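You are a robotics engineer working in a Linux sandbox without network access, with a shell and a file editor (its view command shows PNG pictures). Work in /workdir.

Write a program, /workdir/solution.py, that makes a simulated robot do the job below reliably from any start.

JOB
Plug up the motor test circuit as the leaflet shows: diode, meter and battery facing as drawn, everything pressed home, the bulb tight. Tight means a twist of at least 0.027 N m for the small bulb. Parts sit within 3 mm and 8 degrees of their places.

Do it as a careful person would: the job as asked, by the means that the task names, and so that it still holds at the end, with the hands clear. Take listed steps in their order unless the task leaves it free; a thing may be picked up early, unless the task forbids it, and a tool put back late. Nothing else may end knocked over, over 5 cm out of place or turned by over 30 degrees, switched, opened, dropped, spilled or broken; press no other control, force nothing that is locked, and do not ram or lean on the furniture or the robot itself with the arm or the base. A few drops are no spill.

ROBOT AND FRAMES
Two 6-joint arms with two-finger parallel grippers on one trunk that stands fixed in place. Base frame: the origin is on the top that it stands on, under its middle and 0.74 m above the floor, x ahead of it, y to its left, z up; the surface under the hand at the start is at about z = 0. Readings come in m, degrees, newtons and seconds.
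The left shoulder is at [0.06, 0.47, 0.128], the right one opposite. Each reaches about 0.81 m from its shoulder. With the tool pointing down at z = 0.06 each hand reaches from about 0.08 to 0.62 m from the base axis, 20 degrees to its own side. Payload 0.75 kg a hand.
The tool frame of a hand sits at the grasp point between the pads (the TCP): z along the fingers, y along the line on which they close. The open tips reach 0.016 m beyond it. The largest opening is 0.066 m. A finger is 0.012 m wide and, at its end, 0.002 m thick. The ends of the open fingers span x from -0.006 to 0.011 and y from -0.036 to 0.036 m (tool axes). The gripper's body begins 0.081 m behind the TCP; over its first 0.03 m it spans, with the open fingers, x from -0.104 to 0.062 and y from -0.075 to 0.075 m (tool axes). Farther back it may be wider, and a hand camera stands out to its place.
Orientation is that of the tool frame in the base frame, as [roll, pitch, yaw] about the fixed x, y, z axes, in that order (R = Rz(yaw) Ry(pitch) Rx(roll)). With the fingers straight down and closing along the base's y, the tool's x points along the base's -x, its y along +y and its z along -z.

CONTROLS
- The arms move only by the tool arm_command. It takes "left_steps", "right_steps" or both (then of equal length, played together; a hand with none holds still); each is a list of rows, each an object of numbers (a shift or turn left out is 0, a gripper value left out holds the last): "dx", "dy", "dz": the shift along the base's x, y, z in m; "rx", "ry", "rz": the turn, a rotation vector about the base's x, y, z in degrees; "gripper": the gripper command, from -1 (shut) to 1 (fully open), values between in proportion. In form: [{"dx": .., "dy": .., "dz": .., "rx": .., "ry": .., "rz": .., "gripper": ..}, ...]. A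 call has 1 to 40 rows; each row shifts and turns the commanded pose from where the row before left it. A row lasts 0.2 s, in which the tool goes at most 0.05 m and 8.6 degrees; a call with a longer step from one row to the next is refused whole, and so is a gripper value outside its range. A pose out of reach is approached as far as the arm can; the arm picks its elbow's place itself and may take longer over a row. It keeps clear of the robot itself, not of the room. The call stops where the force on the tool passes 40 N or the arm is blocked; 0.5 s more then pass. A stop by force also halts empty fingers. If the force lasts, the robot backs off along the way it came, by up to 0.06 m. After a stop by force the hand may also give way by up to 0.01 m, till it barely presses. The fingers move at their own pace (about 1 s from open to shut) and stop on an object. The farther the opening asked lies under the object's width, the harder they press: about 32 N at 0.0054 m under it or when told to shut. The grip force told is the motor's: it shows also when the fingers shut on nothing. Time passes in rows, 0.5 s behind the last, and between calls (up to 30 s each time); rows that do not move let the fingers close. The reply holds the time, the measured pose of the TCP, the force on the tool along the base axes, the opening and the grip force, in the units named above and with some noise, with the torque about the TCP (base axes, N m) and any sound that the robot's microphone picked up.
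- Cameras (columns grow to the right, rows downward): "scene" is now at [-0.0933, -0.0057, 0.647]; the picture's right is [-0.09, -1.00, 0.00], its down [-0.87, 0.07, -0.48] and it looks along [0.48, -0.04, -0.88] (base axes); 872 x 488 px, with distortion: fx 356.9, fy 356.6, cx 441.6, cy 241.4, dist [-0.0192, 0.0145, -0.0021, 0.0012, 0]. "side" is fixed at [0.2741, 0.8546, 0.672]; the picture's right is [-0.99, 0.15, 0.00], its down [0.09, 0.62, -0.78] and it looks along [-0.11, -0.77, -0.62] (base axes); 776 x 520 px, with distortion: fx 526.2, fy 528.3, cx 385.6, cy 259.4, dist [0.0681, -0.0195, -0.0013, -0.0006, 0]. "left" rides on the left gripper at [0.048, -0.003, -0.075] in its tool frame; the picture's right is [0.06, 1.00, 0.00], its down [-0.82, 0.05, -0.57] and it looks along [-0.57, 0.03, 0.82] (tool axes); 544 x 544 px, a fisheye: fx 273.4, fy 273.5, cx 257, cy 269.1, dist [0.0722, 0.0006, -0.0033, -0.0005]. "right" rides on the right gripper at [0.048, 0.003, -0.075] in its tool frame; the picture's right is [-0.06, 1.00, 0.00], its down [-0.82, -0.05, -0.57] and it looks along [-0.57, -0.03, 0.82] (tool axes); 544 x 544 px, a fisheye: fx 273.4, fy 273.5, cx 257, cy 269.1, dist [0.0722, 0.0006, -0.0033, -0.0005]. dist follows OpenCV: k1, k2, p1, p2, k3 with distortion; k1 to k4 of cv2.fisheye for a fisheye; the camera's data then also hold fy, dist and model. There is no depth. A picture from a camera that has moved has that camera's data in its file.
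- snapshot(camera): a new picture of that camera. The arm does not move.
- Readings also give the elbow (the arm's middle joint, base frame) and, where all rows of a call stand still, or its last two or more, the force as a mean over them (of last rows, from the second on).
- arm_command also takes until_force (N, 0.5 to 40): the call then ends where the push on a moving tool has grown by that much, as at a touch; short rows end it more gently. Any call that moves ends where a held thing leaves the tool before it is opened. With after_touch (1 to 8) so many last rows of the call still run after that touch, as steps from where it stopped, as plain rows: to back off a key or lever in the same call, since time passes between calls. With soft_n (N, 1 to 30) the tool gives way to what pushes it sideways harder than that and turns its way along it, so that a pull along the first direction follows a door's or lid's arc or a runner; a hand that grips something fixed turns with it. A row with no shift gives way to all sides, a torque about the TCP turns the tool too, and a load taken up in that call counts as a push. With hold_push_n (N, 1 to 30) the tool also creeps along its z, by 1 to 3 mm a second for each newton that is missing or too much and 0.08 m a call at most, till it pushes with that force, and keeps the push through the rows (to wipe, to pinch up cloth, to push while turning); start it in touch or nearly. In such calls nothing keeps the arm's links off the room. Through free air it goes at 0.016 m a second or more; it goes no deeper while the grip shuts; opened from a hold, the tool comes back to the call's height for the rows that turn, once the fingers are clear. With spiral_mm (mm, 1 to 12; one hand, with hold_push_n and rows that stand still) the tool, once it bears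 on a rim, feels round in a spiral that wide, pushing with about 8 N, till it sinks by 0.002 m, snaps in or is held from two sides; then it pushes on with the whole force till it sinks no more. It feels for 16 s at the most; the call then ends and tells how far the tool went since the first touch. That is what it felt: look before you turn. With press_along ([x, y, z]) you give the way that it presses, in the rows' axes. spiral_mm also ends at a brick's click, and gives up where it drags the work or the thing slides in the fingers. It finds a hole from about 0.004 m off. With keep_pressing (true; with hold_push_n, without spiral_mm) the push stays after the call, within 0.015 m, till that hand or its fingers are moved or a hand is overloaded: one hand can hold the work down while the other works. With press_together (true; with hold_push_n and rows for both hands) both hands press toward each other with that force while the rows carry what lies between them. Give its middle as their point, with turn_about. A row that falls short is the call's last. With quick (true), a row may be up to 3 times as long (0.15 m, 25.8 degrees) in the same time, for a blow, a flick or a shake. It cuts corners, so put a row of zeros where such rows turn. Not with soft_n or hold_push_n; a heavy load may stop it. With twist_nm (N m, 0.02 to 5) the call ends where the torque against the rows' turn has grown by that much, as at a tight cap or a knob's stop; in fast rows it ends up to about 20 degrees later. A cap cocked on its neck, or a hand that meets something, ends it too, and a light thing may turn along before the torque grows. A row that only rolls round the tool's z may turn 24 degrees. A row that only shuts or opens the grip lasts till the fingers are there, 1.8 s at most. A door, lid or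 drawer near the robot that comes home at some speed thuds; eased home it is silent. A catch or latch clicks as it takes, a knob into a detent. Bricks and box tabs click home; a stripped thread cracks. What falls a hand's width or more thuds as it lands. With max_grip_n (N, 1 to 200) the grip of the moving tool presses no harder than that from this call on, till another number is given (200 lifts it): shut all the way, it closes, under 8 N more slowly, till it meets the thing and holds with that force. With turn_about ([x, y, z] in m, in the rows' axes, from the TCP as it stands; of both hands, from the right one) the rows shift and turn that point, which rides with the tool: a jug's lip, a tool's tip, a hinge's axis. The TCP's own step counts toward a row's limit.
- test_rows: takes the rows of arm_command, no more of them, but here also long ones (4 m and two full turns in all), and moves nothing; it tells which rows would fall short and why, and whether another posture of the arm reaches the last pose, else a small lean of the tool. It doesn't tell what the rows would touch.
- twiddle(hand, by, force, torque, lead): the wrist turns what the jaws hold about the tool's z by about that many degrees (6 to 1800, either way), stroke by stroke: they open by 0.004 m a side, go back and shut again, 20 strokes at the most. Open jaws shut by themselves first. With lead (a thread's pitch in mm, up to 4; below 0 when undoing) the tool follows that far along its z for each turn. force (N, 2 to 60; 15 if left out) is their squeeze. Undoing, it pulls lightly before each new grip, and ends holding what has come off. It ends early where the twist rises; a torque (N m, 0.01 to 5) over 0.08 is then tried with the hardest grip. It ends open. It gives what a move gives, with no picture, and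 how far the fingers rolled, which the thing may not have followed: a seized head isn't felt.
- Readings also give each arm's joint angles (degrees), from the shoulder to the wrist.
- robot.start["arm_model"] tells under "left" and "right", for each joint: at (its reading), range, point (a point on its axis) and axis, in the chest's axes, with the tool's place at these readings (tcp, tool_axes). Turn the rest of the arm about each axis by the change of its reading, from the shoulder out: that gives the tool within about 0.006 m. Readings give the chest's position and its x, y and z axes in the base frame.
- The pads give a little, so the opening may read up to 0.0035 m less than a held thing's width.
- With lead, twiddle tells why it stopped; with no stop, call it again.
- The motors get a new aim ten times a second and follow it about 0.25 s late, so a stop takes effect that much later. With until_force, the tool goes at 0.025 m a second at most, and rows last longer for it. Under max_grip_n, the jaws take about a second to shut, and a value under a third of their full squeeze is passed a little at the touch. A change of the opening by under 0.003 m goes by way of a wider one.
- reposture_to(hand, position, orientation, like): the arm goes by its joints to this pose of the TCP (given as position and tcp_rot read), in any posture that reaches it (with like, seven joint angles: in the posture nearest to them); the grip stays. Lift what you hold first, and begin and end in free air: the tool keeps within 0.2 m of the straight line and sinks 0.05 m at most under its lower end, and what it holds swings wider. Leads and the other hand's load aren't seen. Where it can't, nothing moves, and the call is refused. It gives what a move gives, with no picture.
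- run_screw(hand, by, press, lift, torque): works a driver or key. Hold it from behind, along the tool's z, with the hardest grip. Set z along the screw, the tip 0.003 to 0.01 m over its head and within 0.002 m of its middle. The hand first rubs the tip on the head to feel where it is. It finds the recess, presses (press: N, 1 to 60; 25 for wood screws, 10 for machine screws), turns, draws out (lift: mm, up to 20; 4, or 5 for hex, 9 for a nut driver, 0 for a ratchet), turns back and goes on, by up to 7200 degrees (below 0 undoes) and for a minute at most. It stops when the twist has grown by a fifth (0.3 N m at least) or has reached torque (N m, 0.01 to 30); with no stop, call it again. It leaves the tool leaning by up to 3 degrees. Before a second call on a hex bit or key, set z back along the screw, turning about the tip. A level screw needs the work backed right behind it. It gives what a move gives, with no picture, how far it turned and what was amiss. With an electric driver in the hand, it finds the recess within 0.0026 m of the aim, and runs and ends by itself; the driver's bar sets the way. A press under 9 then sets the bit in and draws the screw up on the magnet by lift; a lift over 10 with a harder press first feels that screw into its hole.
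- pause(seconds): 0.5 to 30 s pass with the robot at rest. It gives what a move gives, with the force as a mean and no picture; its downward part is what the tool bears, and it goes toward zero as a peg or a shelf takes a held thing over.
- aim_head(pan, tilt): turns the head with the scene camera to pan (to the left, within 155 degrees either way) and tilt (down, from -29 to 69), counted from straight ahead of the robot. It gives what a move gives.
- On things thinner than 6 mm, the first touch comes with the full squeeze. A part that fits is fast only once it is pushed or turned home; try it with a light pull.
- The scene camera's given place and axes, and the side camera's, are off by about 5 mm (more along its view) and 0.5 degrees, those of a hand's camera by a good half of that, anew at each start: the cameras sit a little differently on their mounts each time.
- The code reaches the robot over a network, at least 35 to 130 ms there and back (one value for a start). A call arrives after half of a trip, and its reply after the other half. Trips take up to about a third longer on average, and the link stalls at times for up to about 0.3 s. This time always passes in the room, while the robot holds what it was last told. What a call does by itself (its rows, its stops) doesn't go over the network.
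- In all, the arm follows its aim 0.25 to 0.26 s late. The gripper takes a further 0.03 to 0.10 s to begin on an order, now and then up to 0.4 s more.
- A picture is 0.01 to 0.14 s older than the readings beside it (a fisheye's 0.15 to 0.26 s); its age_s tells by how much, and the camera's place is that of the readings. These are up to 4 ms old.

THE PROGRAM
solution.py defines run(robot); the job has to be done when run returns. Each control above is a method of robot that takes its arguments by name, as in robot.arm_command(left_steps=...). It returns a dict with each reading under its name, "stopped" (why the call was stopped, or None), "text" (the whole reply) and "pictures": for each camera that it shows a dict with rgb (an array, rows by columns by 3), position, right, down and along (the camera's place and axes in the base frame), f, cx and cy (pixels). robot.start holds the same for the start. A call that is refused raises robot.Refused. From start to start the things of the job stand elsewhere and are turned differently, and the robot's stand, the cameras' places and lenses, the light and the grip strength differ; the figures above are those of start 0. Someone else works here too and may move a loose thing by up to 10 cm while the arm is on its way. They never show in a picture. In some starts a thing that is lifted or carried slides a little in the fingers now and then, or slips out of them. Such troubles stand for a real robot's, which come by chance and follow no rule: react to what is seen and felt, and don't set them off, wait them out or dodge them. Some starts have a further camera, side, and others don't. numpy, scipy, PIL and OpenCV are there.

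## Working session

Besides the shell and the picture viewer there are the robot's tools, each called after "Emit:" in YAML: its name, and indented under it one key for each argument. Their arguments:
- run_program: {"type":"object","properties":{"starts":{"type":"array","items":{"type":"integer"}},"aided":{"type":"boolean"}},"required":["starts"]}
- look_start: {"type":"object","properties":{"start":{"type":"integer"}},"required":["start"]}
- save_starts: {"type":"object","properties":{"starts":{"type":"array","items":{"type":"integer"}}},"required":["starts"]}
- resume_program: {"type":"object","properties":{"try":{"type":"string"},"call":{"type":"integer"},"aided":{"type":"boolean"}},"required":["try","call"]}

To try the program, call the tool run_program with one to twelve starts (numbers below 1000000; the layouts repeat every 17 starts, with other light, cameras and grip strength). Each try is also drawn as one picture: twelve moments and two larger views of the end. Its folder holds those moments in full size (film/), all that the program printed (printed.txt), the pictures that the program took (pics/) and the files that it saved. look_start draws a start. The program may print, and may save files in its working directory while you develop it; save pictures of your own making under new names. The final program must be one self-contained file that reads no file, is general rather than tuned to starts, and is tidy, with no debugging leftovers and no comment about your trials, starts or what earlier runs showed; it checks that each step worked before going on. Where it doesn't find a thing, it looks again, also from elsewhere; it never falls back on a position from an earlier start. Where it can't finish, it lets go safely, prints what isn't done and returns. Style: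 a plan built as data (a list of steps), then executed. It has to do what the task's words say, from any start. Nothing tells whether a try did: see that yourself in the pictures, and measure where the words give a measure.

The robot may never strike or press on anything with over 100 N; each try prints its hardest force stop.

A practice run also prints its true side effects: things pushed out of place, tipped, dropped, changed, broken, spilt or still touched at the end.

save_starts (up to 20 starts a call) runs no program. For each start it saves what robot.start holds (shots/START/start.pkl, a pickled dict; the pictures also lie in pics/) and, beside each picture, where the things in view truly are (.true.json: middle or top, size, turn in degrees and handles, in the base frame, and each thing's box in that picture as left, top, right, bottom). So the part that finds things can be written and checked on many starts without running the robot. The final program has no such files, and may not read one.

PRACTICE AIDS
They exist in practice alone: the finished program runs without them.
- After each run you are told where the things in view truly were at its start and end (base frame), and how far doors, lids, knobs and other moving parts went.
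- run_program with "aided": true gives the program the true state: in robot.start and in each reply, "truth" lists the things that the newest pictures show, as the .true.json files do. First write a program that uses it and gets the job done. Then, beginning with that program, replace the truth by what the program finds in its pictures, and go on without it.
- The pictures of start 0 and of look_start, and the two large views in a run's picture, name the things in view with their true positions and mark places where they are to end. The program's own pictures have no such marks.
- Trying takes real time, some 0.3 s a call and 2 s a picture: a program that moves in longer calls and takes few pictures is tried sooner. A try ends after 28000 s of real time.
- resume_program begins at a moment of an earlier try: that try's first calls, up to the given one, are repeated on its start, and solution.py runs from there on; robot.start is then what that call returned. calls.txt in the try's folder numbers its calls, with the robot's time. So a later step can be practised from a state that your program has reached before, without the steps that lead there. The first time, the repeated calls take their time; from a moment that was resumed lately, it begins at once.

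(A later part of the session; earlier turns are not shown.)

View /workdir/v/a.png

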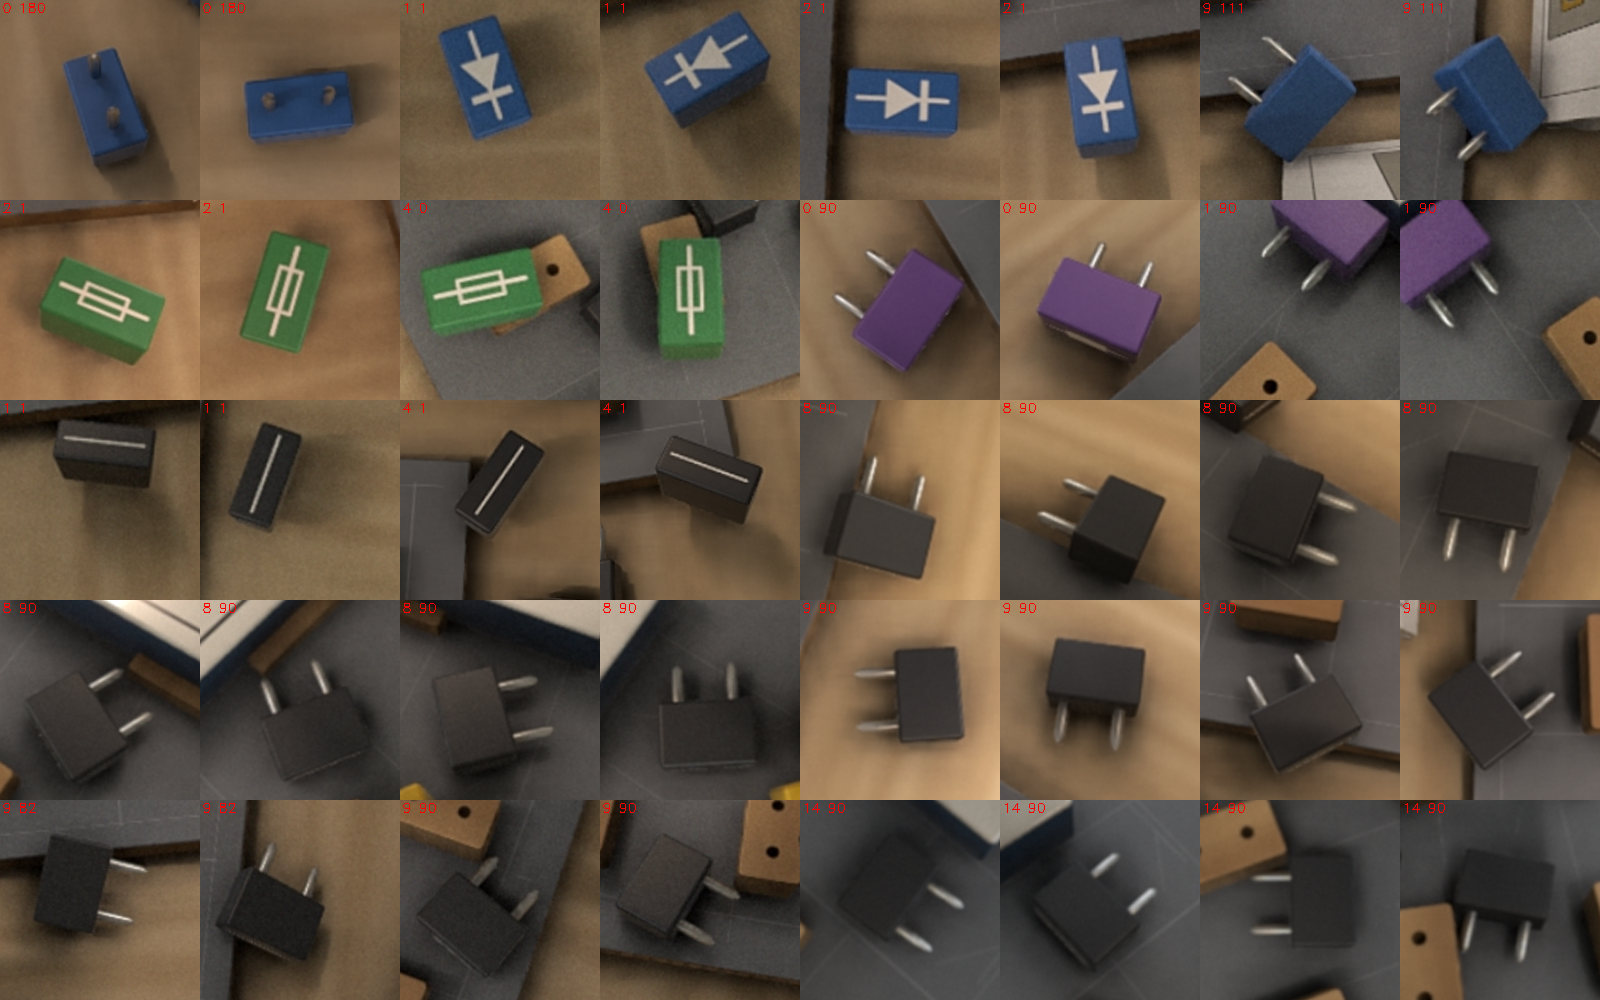

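```bash
cd /workdir; ls; ls dev data runs | head -100; cat dev/kin.py dev/cam0.py dev/drv.py
```

```text
data
dev
pics
runs
shots
solution.py
start0
v
data:
s0.pkl
s1.pkl
s10.pkl
s11.pkl
s12.pkl
s13.pkl
s14.pkl
s15.pkl
s16.pkl
s2.pkl
s3.pkl
s4.pkl
s5.pkl
s6.pkl
s7.pkl
s8.pkl
s9.pkl

dev:
__pycache__
basic.py
bd0.py
cam0.py
crops.py
drv.py
kin.py

runs:
002_start1
003_start0
004_start0
005_start0
005_start3
006_start0
006_start1
006_start2
006_start3
006_start4
006_start5
007_start10
007_start11
007_start12
007_start13
007_start14
007_start15
007_start16
007_start6
007_start7
007_start8
007_start9
import numpy as np
from scipy.spatial.transform import Rotation as Rot
SIDE={'left':-1.0,'right':1.0}
L1,L2,L3,BEND=0.30585,0.3,0.1999,np.radians(11.227)
def rx(a): c,s=np.cos(a),np.sin(a); return np.array([[1,0,0],[0,c,-s],[0,s,c]])
def ry(a): c,s=np.cos(a),np.sin(a); return np.array([[c,0,s],[0,1,0],[-s,0,c]])
def rz(a): c,s=np.cos(a),np.sin(a); return np.array([[c,-s,0],[s,c,0],[0,0,1]])
def T(R=np.eye(3),p=(0,0,0)):
    M=np.eye(4);M[:3,:3]=R;M[:3,3]=p;return M
def inv(M): return T(M[:3,:3].T,-M[:3,:3].T@M[:3,3])
def shoulder(h): return np.array([0.06,-0.47*SIDE[h],0.128])
def fk(h,q):
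    s=SIDE[h]; A=rz(s*q[0]); e=shoulder(h)+L1*(A@ry(q[1]+BEND))[:,2]; F=A@ry(q[1]+q[2]); w=e+L2*F[:,2]
    R=F@rz(s*q[3])@ry(q[4])@rz(s*q[5]); return T(R,w+L3*R[:,2])
def ik(h,M):
    s=SIDE[h]; w=M[:3,3]-L3*M[:3,2]-shoulder(h); a=np.arctan2(w[1],w[0]); r=np.hypot(w[0],w[1]); d=np.linalg.norm(w)
    c=(d*d-L1*L1-L2*L2)/(2*L1*L2)
    g=np.arccos(np.clip(c,-1,1)); u=np.arctan2(r,w[2])-np.arctan2(L2*np.sin(g),L1+L2*np.cos(g))
    W=(rz(a)@ry(u+g)).T@M[:3,:3]
    return np.array([s*a,u-BEND,g+BEND,s*np.arctan2(W[1,2],W[0,2]),np.arccos(np.clip(W[2,2],-1,1)),s*np.arctan2(W[2,1],-W[2,0])])
def qread(r,h): return np.radians(np.array(r[h+'_joint angles'])[[0,1,3,4,5,6]])
def Tread(r,h): return T(Rot.from_euler('xyz',r[h+'_tcp_rot'],degrees=True).as_matrix(),r[h+'_position'])
def camT(p): return T(np.array([p['right'],p['down'],p['along']]).T,p['position'])
import numpy as np, cv2
from kin import *
class Lens:
    def __init__(s,p):
        s.fx,s.fy,s.cx,s.cy=p['f'],p.get('fy',p['f']),p['cx'],p['cy']; s.k=np.array(p.get('dist',[0]*5),float); s.fish=p.get('model')=='fisheye'
        s.h,s.w=p['rgb'].shape[:2]
    def project(s,P):
        x,y,z=P[...,0],P[...,1],P[...,2];k=s.k
        if s.fish:
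            r=np.maximum(np.hypot(x,y),1e-9); t=np.arctan2(r,z); t2=t*t
            g=t*(1+t2*(k[0]+t2*(k[1]+t2*(k[2]+t2*k[3]))))/r; u,v=x*g,y*g
        else:
            z=np.maximum(z,1e-3);x,y=x/z,y/z;r2=x*x+y*y;g=1+r2*(k[0]+r2*(k[1]+r2*k[4]))
            u=x*g+2*k[2]*x*y+k[3]*(r2+2*x*x); v=y*g+k[2]*(r2+2*y*y)+2*k[3]*x*y
        return np.stack([s.cx+s.fx*u,s.cy+s.fy*v],-1)
    def rays(s,uv):
        u,v=(uv[...,0]-s.cx)/s.fx,(uv[...,1]-s.cy)/s.fy;k=s.k
        if s.fish:
            d=np.maximum(np.hypot(u,v),1e-9);t=d.copy()
            for _ in range(8):
                t2=t*t;t=d/(1+t2*(k[0]+t2*(k[1]+t2*(k[2]+t2*k[3]))))
            g=np.sin(t)/d; return np.stack([u*g,v*g,np.cos(t)],-1)
        x,y=u.copy(),v.copy()
        for _ in range(8):
            r2=x*x+y*y;g=1+r2*(k[0]+r2*(k[1]+r2*k[4]))
            x,y=(u-2*k[2]*x*y-k[3]*(r2+2*x*x))/g,(v-k[2]*(r2+2*y*y)-2*k[3]*x*y)/g
        n=np.sqrt(x*x+y*y+1); return np.stack([x/n,y/n,1/n],-1)
def app(M,P): return P@M[:3,:3].T+M[:3,3]
def ortho(img,lens,C,O,xs,ys,z=0):
    X,Y=np.meshgrid(xs,ys); P=np.stack([X,Y,np.full_like(X,z)],-1)
    uv=lens.project(app(inv(C)@O,P)).astype(np.float32)
    return cv2.remap(img,uv[...,0],uv[...,1],cv2.INTER_CUBIC)
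def expm(v): return T(Rot.from_rotvec(v[3:]).as_matrix(),v[:3])
def logm(M): return np.r_[M[:3,3],Rot.from_matrix(M[:3,:3]).as_rotvec()]
import time,pickle,json
from cam0 import *
np.set_printoptions(suppress=True,linewidth=200,precision=4)
DN=ry(np.pi); d2r=np.radians
LO=d2r([-175,-104,14,-175,-105,-175]);HI=d2r([175,70,178,175,126,175])
def ok(h,M):
    q=ik(h,M); return np.all(q>LO)and np.all(q<HI-.03) and np.linalg.norm(fk(h,q)[:3,3]-M[:3,3])<1e-4 and q[4]>.2
def row(A,B):
    d=B[:3,3]-A[:3,3];w=Rot.from_matrix(B[:3,:3]@A[:3,:3].T).as_rotvec(degrees=True)
    return dict(dx=d[0],dy=d[1],dz=d[2],rx=w[0],ry=w[1],rz=w[2])
class Drv:
    def __init__(s,robot):
        s.robot=robot;s.r=robot.start;s.cmd={h:Tread(s.r,h) for h in SIDE};s.log=[];s.verbose=True
    def go(s,hold=2,grip=None,lin=False,n=1,speed=1,**t):
        k={a:t.pop(a) for a in list(t) if a not in SIDE}
        if speed>1:k['quick']=True
        while True:
            a={};good=True
            for h,M in t.items():
                A=s.cmd[h]
                if lin: P=[T(A[:3,:3]@Rot.from_rotvec(logm(inv(A)@M)[3:]*u).as_matrix(),A[:3,3]+(M[:3,3]-A[:3,3])*u) for u in np.linspace(0,1,n+1)]
                else:
                    q0,q1=ik(h,A),ik(h,M);P=[A]+[fk(h,q0+(q1-q0)*u) for u in np.linspace(0,1,n+1)[1:]]
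                R=[row(P[i],P[i+1]) for i in range(n)]
                good&=all(np.linalg.norm([x['dx'],x['dy'],x['dz']])<.049*speed and np.linalg.norm([x['rx'],x['ry'],x['rz']])<8.5*speed for x in R)
                R+=[dict(dx=0) for _ in range(hold)]
                if grip is not None:
                    for x in R:x['gripper']=grip
                a[h+'_steps']=R;last=P[-1];t[h]=M
            if good:break
            n+=1
        for i in range(0,n+hold,40):
            s.r=s.robot.arm_command(**{x:v[i:i+40] for x,v in a.items()},**k)
        for h in t:s.cmd[h]=t[h].copy()
        if s.verbose:s.show(*t)
        return s.r
    def show(s,*hs):
        r=s.r
        for h in hs:
            M=Tread(r,h)
            print(round(r['time'],1),h,'at',M[:3,3],'err',np.round((M-s.cmd[h])[:3,3]*1000,1),np.round(Rot.from_matrix(M[:3,:3]@s.cmd[h][:3,:3].T).as_rotvec(degrees=True),1),'F',r[h+'_force'],r[h+'_wrist_torque'],r[h+'_opening'],r[h+'_grasp_force'],r['stopped'] or '',*[l for l in r['text'].split('\n') if not l.startswith(('left_','right_','time','chest','head')) and 'allow a turn' not in l])
    def snap(s,c,tag=None):
        x=s.robot.snapshot(camera=c);p=x['pictures'][c]
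        s.log.append(dict(cam=c,tag=tag,pic={**p,'rgb':cv2.imencode('.png',p['rgb'])[1]},r={k:v for k,v in s.r.items() if k not in('pictures','arm_model')},truth=x.get('truth')))
        return p
    def save(s): pickle.dump(s.log,open('log.pkl','wb'))
def load(f):
    L=pickle.load(open(f,'rb'))
    for x in L:x['pic']['rgb']=cv2.imdecode(x['pic']['rgb'],1)
    return L
```

```bash
cd /workdir; cat dev/bd0.py dev/crops.py; cat solution.py; cat shots/0/pics/000_scene.true.json | head -c 5000
```

```text
from cam0 import *
from scipy.optimize import least_squares
def socks(cp=.072,rp=.056,hp=.0095): return np.array([[(c-1.5)*cp+d*hp,(1-r)*rp,0] for r in range(3) for c in range(4) for d in(-1,1)])
S=socks()
def ink(p,C,O,res=.0005):
    g=cv2.cvtColor(p['rgb'],cv2.COLOR_RGB2GRAY).astype(np.float32)
    xs=np.arange(-.2,.2,res);ys=np.arange(-.14,.14,res)
    o=ortho(g,Lens(p),C,O,xs,ys)
    bg=cv2.morphologyEx(cv2.GaussianBlur(o,(0,0),1),cv2.MORPH_CLOSE,cv2.getStructuringElement(2,(25,25)))
    return np.clip((1-o/np.maximum(bg,1))/.3,0,1)*(bg>0.5*np.percentile(bg,90)),o
def template():
    t=np.zeros((560*4,800*4),np.uint8);f=lambda P:(int(round((P[0]+.2)*8000+1.5)),int(round((P[1]+.14)*8000+1.5)))
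    for r in range(3):
        s=S[r*8:r*8+8];e=[[-.142,s[0,1]]]+list(s)+[[.142,s[0,1]]]
        for i in range(0,10,2):cv2.line(t,f(e[i]),f(e[i+1]),255,11)
    for x in(-.142,.142):cv2.line(t,f([x,-.056]),f([x,.056]),255,11)
    for s in S:cv2.circle(t,f(s),33,255,-1)
    return cv2.GaussianBlur(cv2.resize(t,(800,560),interpolation=cv2.INTER_AREA).astype(np.float32)/255,(0,0),.7)
TP=template()
def reg(p,O,C=None):
    C=camT(p) if C is None else C;lens=Lens(p)
    I,_=ink(p,C,O); m=cv2.matchTemplate(cv2.GaussianBlur(I,(0,0),5),cv2.GaussianBlur(TP,(0,0),5)[80:-80,80:-80],cv2.TM_CCORR); j,i=np.unravel_index(m.argmax(),m.shape)
    C=O@T(p=[-(i-80)*.0005,-(j-80)*.0005,0])@inv(O)@C
    for rad in(16,8,3,3):
        I,_=ink(p,C,O);idx=[];uv=[]
        for k,s in enumerate(S):
            a,b=int(round((s[0]+.2)*2000)),int(round((s[1]+.14)*2000))
            m=cv2.matchTemplate(I[b-14-rad:b+15+rad,a-14-rad:a+15+rad],TP[b-14:b+15,a-14:a+15],cv2.TM_CCOEFF_NORMED); j,i=np.unravel_index(m.argmax(),m.shape)
            if m[j,i]<(.7 if rad>3 else .85) or not(0<i<2*rad and 0<j<2*rad):continue
            sub=lambda a,b,c:(a-c)/(2*(a-2*b+c))
            d=np.array([i-rad+sub(*m[j,i-1:i+2]),j-rad+sub(*m[j-1:j+2,i]),0])*.0005
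            idx.append(k);uv.append(lens.project(app(inv(C)@O,s+d)))
        if len(idx)<5:return None
        uv=np.array(uv)
        f=lambda v:(lens.project(app(inv(C@expm(v))@O,S[idx]))-uv).ravel()
        r=least_squares(f,np.zeros(6),loss='soft_l1',f_scale=.5);C=C@expm(r.x)
    return C,idx,uv,np.sqrt(np.mean(r.fun**2))
from drv import *
def crop(p,c,size=.09,n=200,C=None):
    C=camT(p) if C is None else C
    d=app(inv(C),np.array(c));r=np.linalg.norm(d);z=d/r;x=np.cross([0,-1,0],z);x/=np.linalg.norm(x);y=np.cross(z,x)
    g=np.linspace(-size/2,size/2,n);X,Y=np.meshgrid(g,g)
    uv=Lens(p).project(d+X[...,None]*x+Y[...,None]*y).astype(np.float32)
    return cv2.remap(p['rgb'],uv[...,0],uv[...,1],cv2.INTER_CUBIC)
def grid(a,k,f):
    a=list(a)
    while len(a)%k:a.append(a[0]*0)
    cv2.imwrite(f,np.vstack([np.hstack(a[i:i+k]) for i in range(0,len(a),k)])[:,:,::-1])
import sys; sys.path.insert(0,'/workdir/dev')
from drv import *
def run(robot):
    t0=time.time();b=Drv(robot);b.verbose=False;tr=robot.start['truth']
    prop=[t for t in tr if 'propeller' in t['name']][0]['centre'];bx,by=prop[0]+.116,prop[1]+.27
    park={h:fk(h,d2r([-10,-30,105,0,100,-10])) for h in SIDE}
    park={h:T(rz(0)@DN,[.27,-SIDE[h]*.52,.30]) for h in SIDE}
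    b.go(**park)
    for pan,tilt in((0,62),(25,60),(-25,60)):
        b.r=robot.aim_head(pan=pan,tilt=tilt);b.snap('scene','scene')
    for h in SIDE:
        s=-SIDE[h];y0=by+s*.06 if h=='right' else max(by+.05,.02)
        for (dx,dy,z,yaw,tx,ty) in((.02,.03,.16,0,0,0),(-.02,.02,.13,-s*80,0,0),(0,0,.13,-s*150,0,0),(0,.02,.13,-s*30,-s*25,0),(-.02,.06,.14,-s*30,s*10,-25),(.03,.06,.14,0,0,25)):
            M=T(rx(d2r(tx))@ry(d2r(ty))@rz(d2r(yaw))@DN,[bx+dx,y0+s*dy,z])
            if ok(h,M): b.go(**{h:M},speed=1.8);b.snap(h,'board')
        for p in([bx+.09,by+s*.25,.17],[bx+.09,s*.40,.17],[bx-.08,s*.36,.17],[bx-.1,by+s*.18,.17]):
            M=T(DN,p)
            if ok(h,M): b.go(**{h:M});b.snap(h,'survey')
        things=[t for t in tr if t['name'] not in('motor test board','circuit leaflet','blue club t-shirt') and (t['centre'][1]>0)==(h=='left')]
        things.sort(key=lambda t:np.arctan2(t['centre'][1]*s-.47,t['centre'][0]))
        yaws=[0,80]
        for t in things:
            c=np.array(t['centre']);head=np.arctan2(c[1]-s*.47,c[0]-.06)
            for i,y in enumerate(yaws):
                for lean in(0,15,30):
                    yaw=head-s*d2r(y)
                    if c[0]>bx+.09 and abs(c[1]-by)<.33:yaw=-s*d2r(95+y)
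                    R=rz(head)@ry(d2r(-lean))@rz(yaw-head)@DN
                    M=T(R,c-R@np.array([.02 if y==0 else 0,0,.075 if y==0 else .06]))
                    if ok(h,M) and ik(h,M)[2]<d2r(165):
                        b.go(**{h:M},speed=1.8);b.snap(h,('part',t));break
                else:print('unreachable',t)
            yaws=yaws[::-1]
        M=b.cmd[h].copy();M[2,3]=.2;b.go(**{h:M},hold=0)
        if h=='right':
            b.go(right=T(ry(d2r(-45))@DN,[bx+.1,by-.11,.14]),speed=1.8);b.snap(h,'leaf');b.go(right=T(DN,[bx,by-.11,.2]))
        b.go(**{h:park[h]},speed=1.8)
    b.save();print('wall',t0,time.time()-t0)
{"time_s": 0.0, "things": [{"name": "link plug", "centre": [0.12, 0.292, 0.007], "size": [0.032, 0.014, 0.036], "yaw": -149.0, "tilt": 90, "foot_top_z": [0.0, 0.014], "box": [256, 308, 281, 332]}, {"name": "current meter", "centre": [0.223, 0.389, 0.015], "size": [0.046, 0.034, 0.038], "yaw": 9.0, "tilt": 41, "foot_top_z": [-0.011, 0.04], "box": [211, 253, 237, 283]}, {"name": "bulb holder", "centre": [0.441, 0.416, 0.01], "size": [0.036, 0.02, 0.04], "yaw": -153.0, "tilt": 90, "foot_top_z": [0.0, 0.02], "box": [226, 173, 246, 191]}, {"name": "link plug", "centre": [0.426, 0.18, 0.019], "size": [0.032, 0.014, 0.036], "yaw": -147.0, "tilt": 90, "foot_top_z": [0.012, 0.026], "box": [331, 168, 351, 185]}, {"name": "fuse plug", "centre": [0.164, 0.273, 0.018], "size": [0.036, 0.02, 0.036], "yaw": 84.0, "tilt": 180, "foot_top_z": [0.0, 0.036], "box": [271, 286, 296, 301]}, {"name": "battery plug", "centre": [0.379, 0.271, 0.029], "size": [0.056, 0.03, 0.043], "yaw": -12.0, "tilt": 60, "foot_top_z": [0.005, 0.052], "box": [280, 180, 306, 210]}, {"name": "diode plug", "centre": [0.465, -0.458, 0.018], "size": [0.036, 0.02, 0.036], "yaw": 93.0, "tilt": 180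, "foot_top_z": [0.0, 0.036], "box": [605, 142, 627, 157]}, {"name": "link plug", "centre": [0.189, -0.125, 0.019], "size": [0.032, 0.014, 0.036], "yaw": 131.0, "tilt": 90, "foot_top_z": [0.012, 0.026], "box": [480, 254, 503, 275]}, {"name": "resistor plug", "centre": [0.152, -0.266, 0.01], "size": [0.036, 0.02, 0.036], "yaw": -154.0, "tilt": 90, "foot_top_z": [0.0, 0.02], "box": [557, 267, 582, 290]}, {"name": "motor plug", "centre": [0.394, -0.251, 0.028], "size": [0.038, 0.034, 0.08], "yaw": 22.0, "tilt": 95, "foot_top_z": [0.008, 0.048], "box": [520, 160, 555, 184]}, {"name": "link plug", "centre": [0.205, -0.353, 0.019], "size": [0.032, 0.014, 0.036], "yaw": -14.0, "tilt": 90, "foot_top_z": [0.012, 0.026], "box": [596, 241, 617, 260]}, {"name": "speed control", "centre": [0.512, -0.376, 0.015], "size": [0.036, 0.03, 0.046], "yaw": -127.0, "tilt": 90, "foot_top_z": [0.0, 0.03], "box": [566, 127, 587, 146]}, {"name": "small bulb", "centre": [0.219, -0.01, 0.026], "size": [0.015, 0.015, 0.028], "yaw": -97.0, "tilt": 0, "foot_top_z": [0.012, 0.041], "box": [428, 249, 435, 259]}, {"name": "control knob", "centre": [0.131, 0.142, 0.008], "size": [0.022, 0.022, 0.015], "yaw": -17.0, "tilt": 0, "foot_top_z": [0.0, 0.015], "box": [346, 300, 359, 314]}, {"name": "test propeller", "centre": [0.224, -0.27, 0.027], "size": [0.058, 0.062, 0.01], "yaw": -90.0, "tilt": 0, "foot_top_z": [0.022, 0.033], "box": [549, 228, 582, 257]}, {"name": "motor test board", "centre": [0.34, 0.0, 0.024], "size": [0.3, 0.18, 0.024], "yaw": -90.0, "tilt": 0, "foot_top_z": [0.012, 0.036], "box": [348, 163, 501, 249]}]}
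```

View /workdir/start0/pics/000_scene.png

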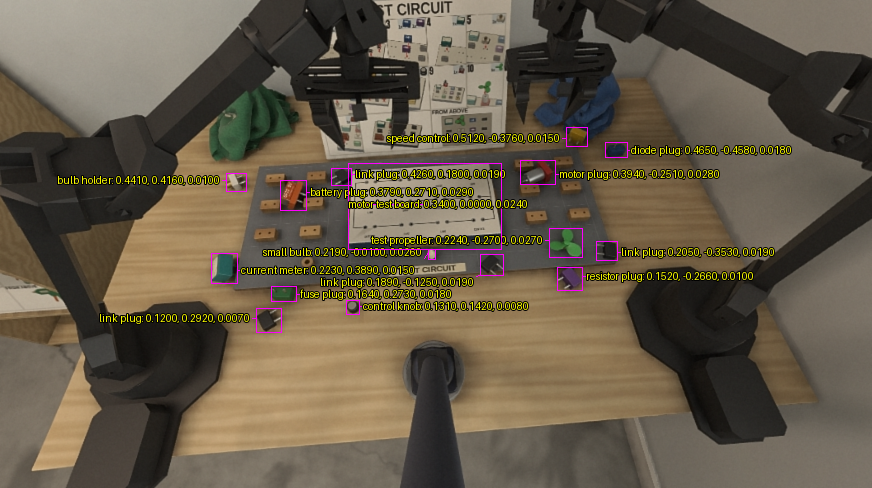

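```bash
cd /workdir; ls -lt v | head -40
```

```text
total 37240
-rw-r--r-- 1 agent agent 1824460 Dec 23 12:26 a.png
-rw-r--r-- 1 agent agent 1941114 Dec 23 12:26 b.png
-rw-r--r-- 1 agent agent 1793637 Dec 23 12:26 leaf.png
-rw-r--r-- 1 agent agent 1829614 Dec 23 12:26 p_diode_plug.png
-rw-r--r-- 1 agent agent 1876556 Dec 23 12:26 p_speed_control.png
-rw-r--r-- 1 agent agent 2098830 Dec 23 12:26 p_motor_plug.png
-rw-r--r-- 1 agent agent 1958299 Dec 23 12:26 p_test_propeller.png
-rw-r--r-- 1 agent agent 1826655 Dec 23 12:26 p_resistor_plug.png
-rw-r--r-- 1 agent agent 1650766 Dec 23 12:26 p_small_bulb.png
-rw-r--r-- 1 agent agent 1910460 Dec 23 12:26 p_bulb_holder.png
-rw-r--r-- 1 agent agent 1966060 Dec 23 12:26 p_current_meter.png
-rw-r--r-- 1 agent agent 2171707 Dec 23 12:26 p_battery_plug.png
-rw-r--r-- 1 agent agent 1809399 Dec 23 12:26 p_fuse_plug.png
-rw-r--r-- 1 agent agent 1892367 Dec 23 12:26 p_link_plug.png
-rw-r--r-- 1 agent agent 1534811 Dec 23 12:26 p_control_knob.png
-rw-r--r-- 1 agent agent 2889379 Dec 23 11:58 m2.png
-rw-r--r-- 1 agent agent 3493349 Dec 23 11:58 m1.png
-rw-r--r-- 1 agent agent 3630581 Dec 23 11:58 m0.png
```

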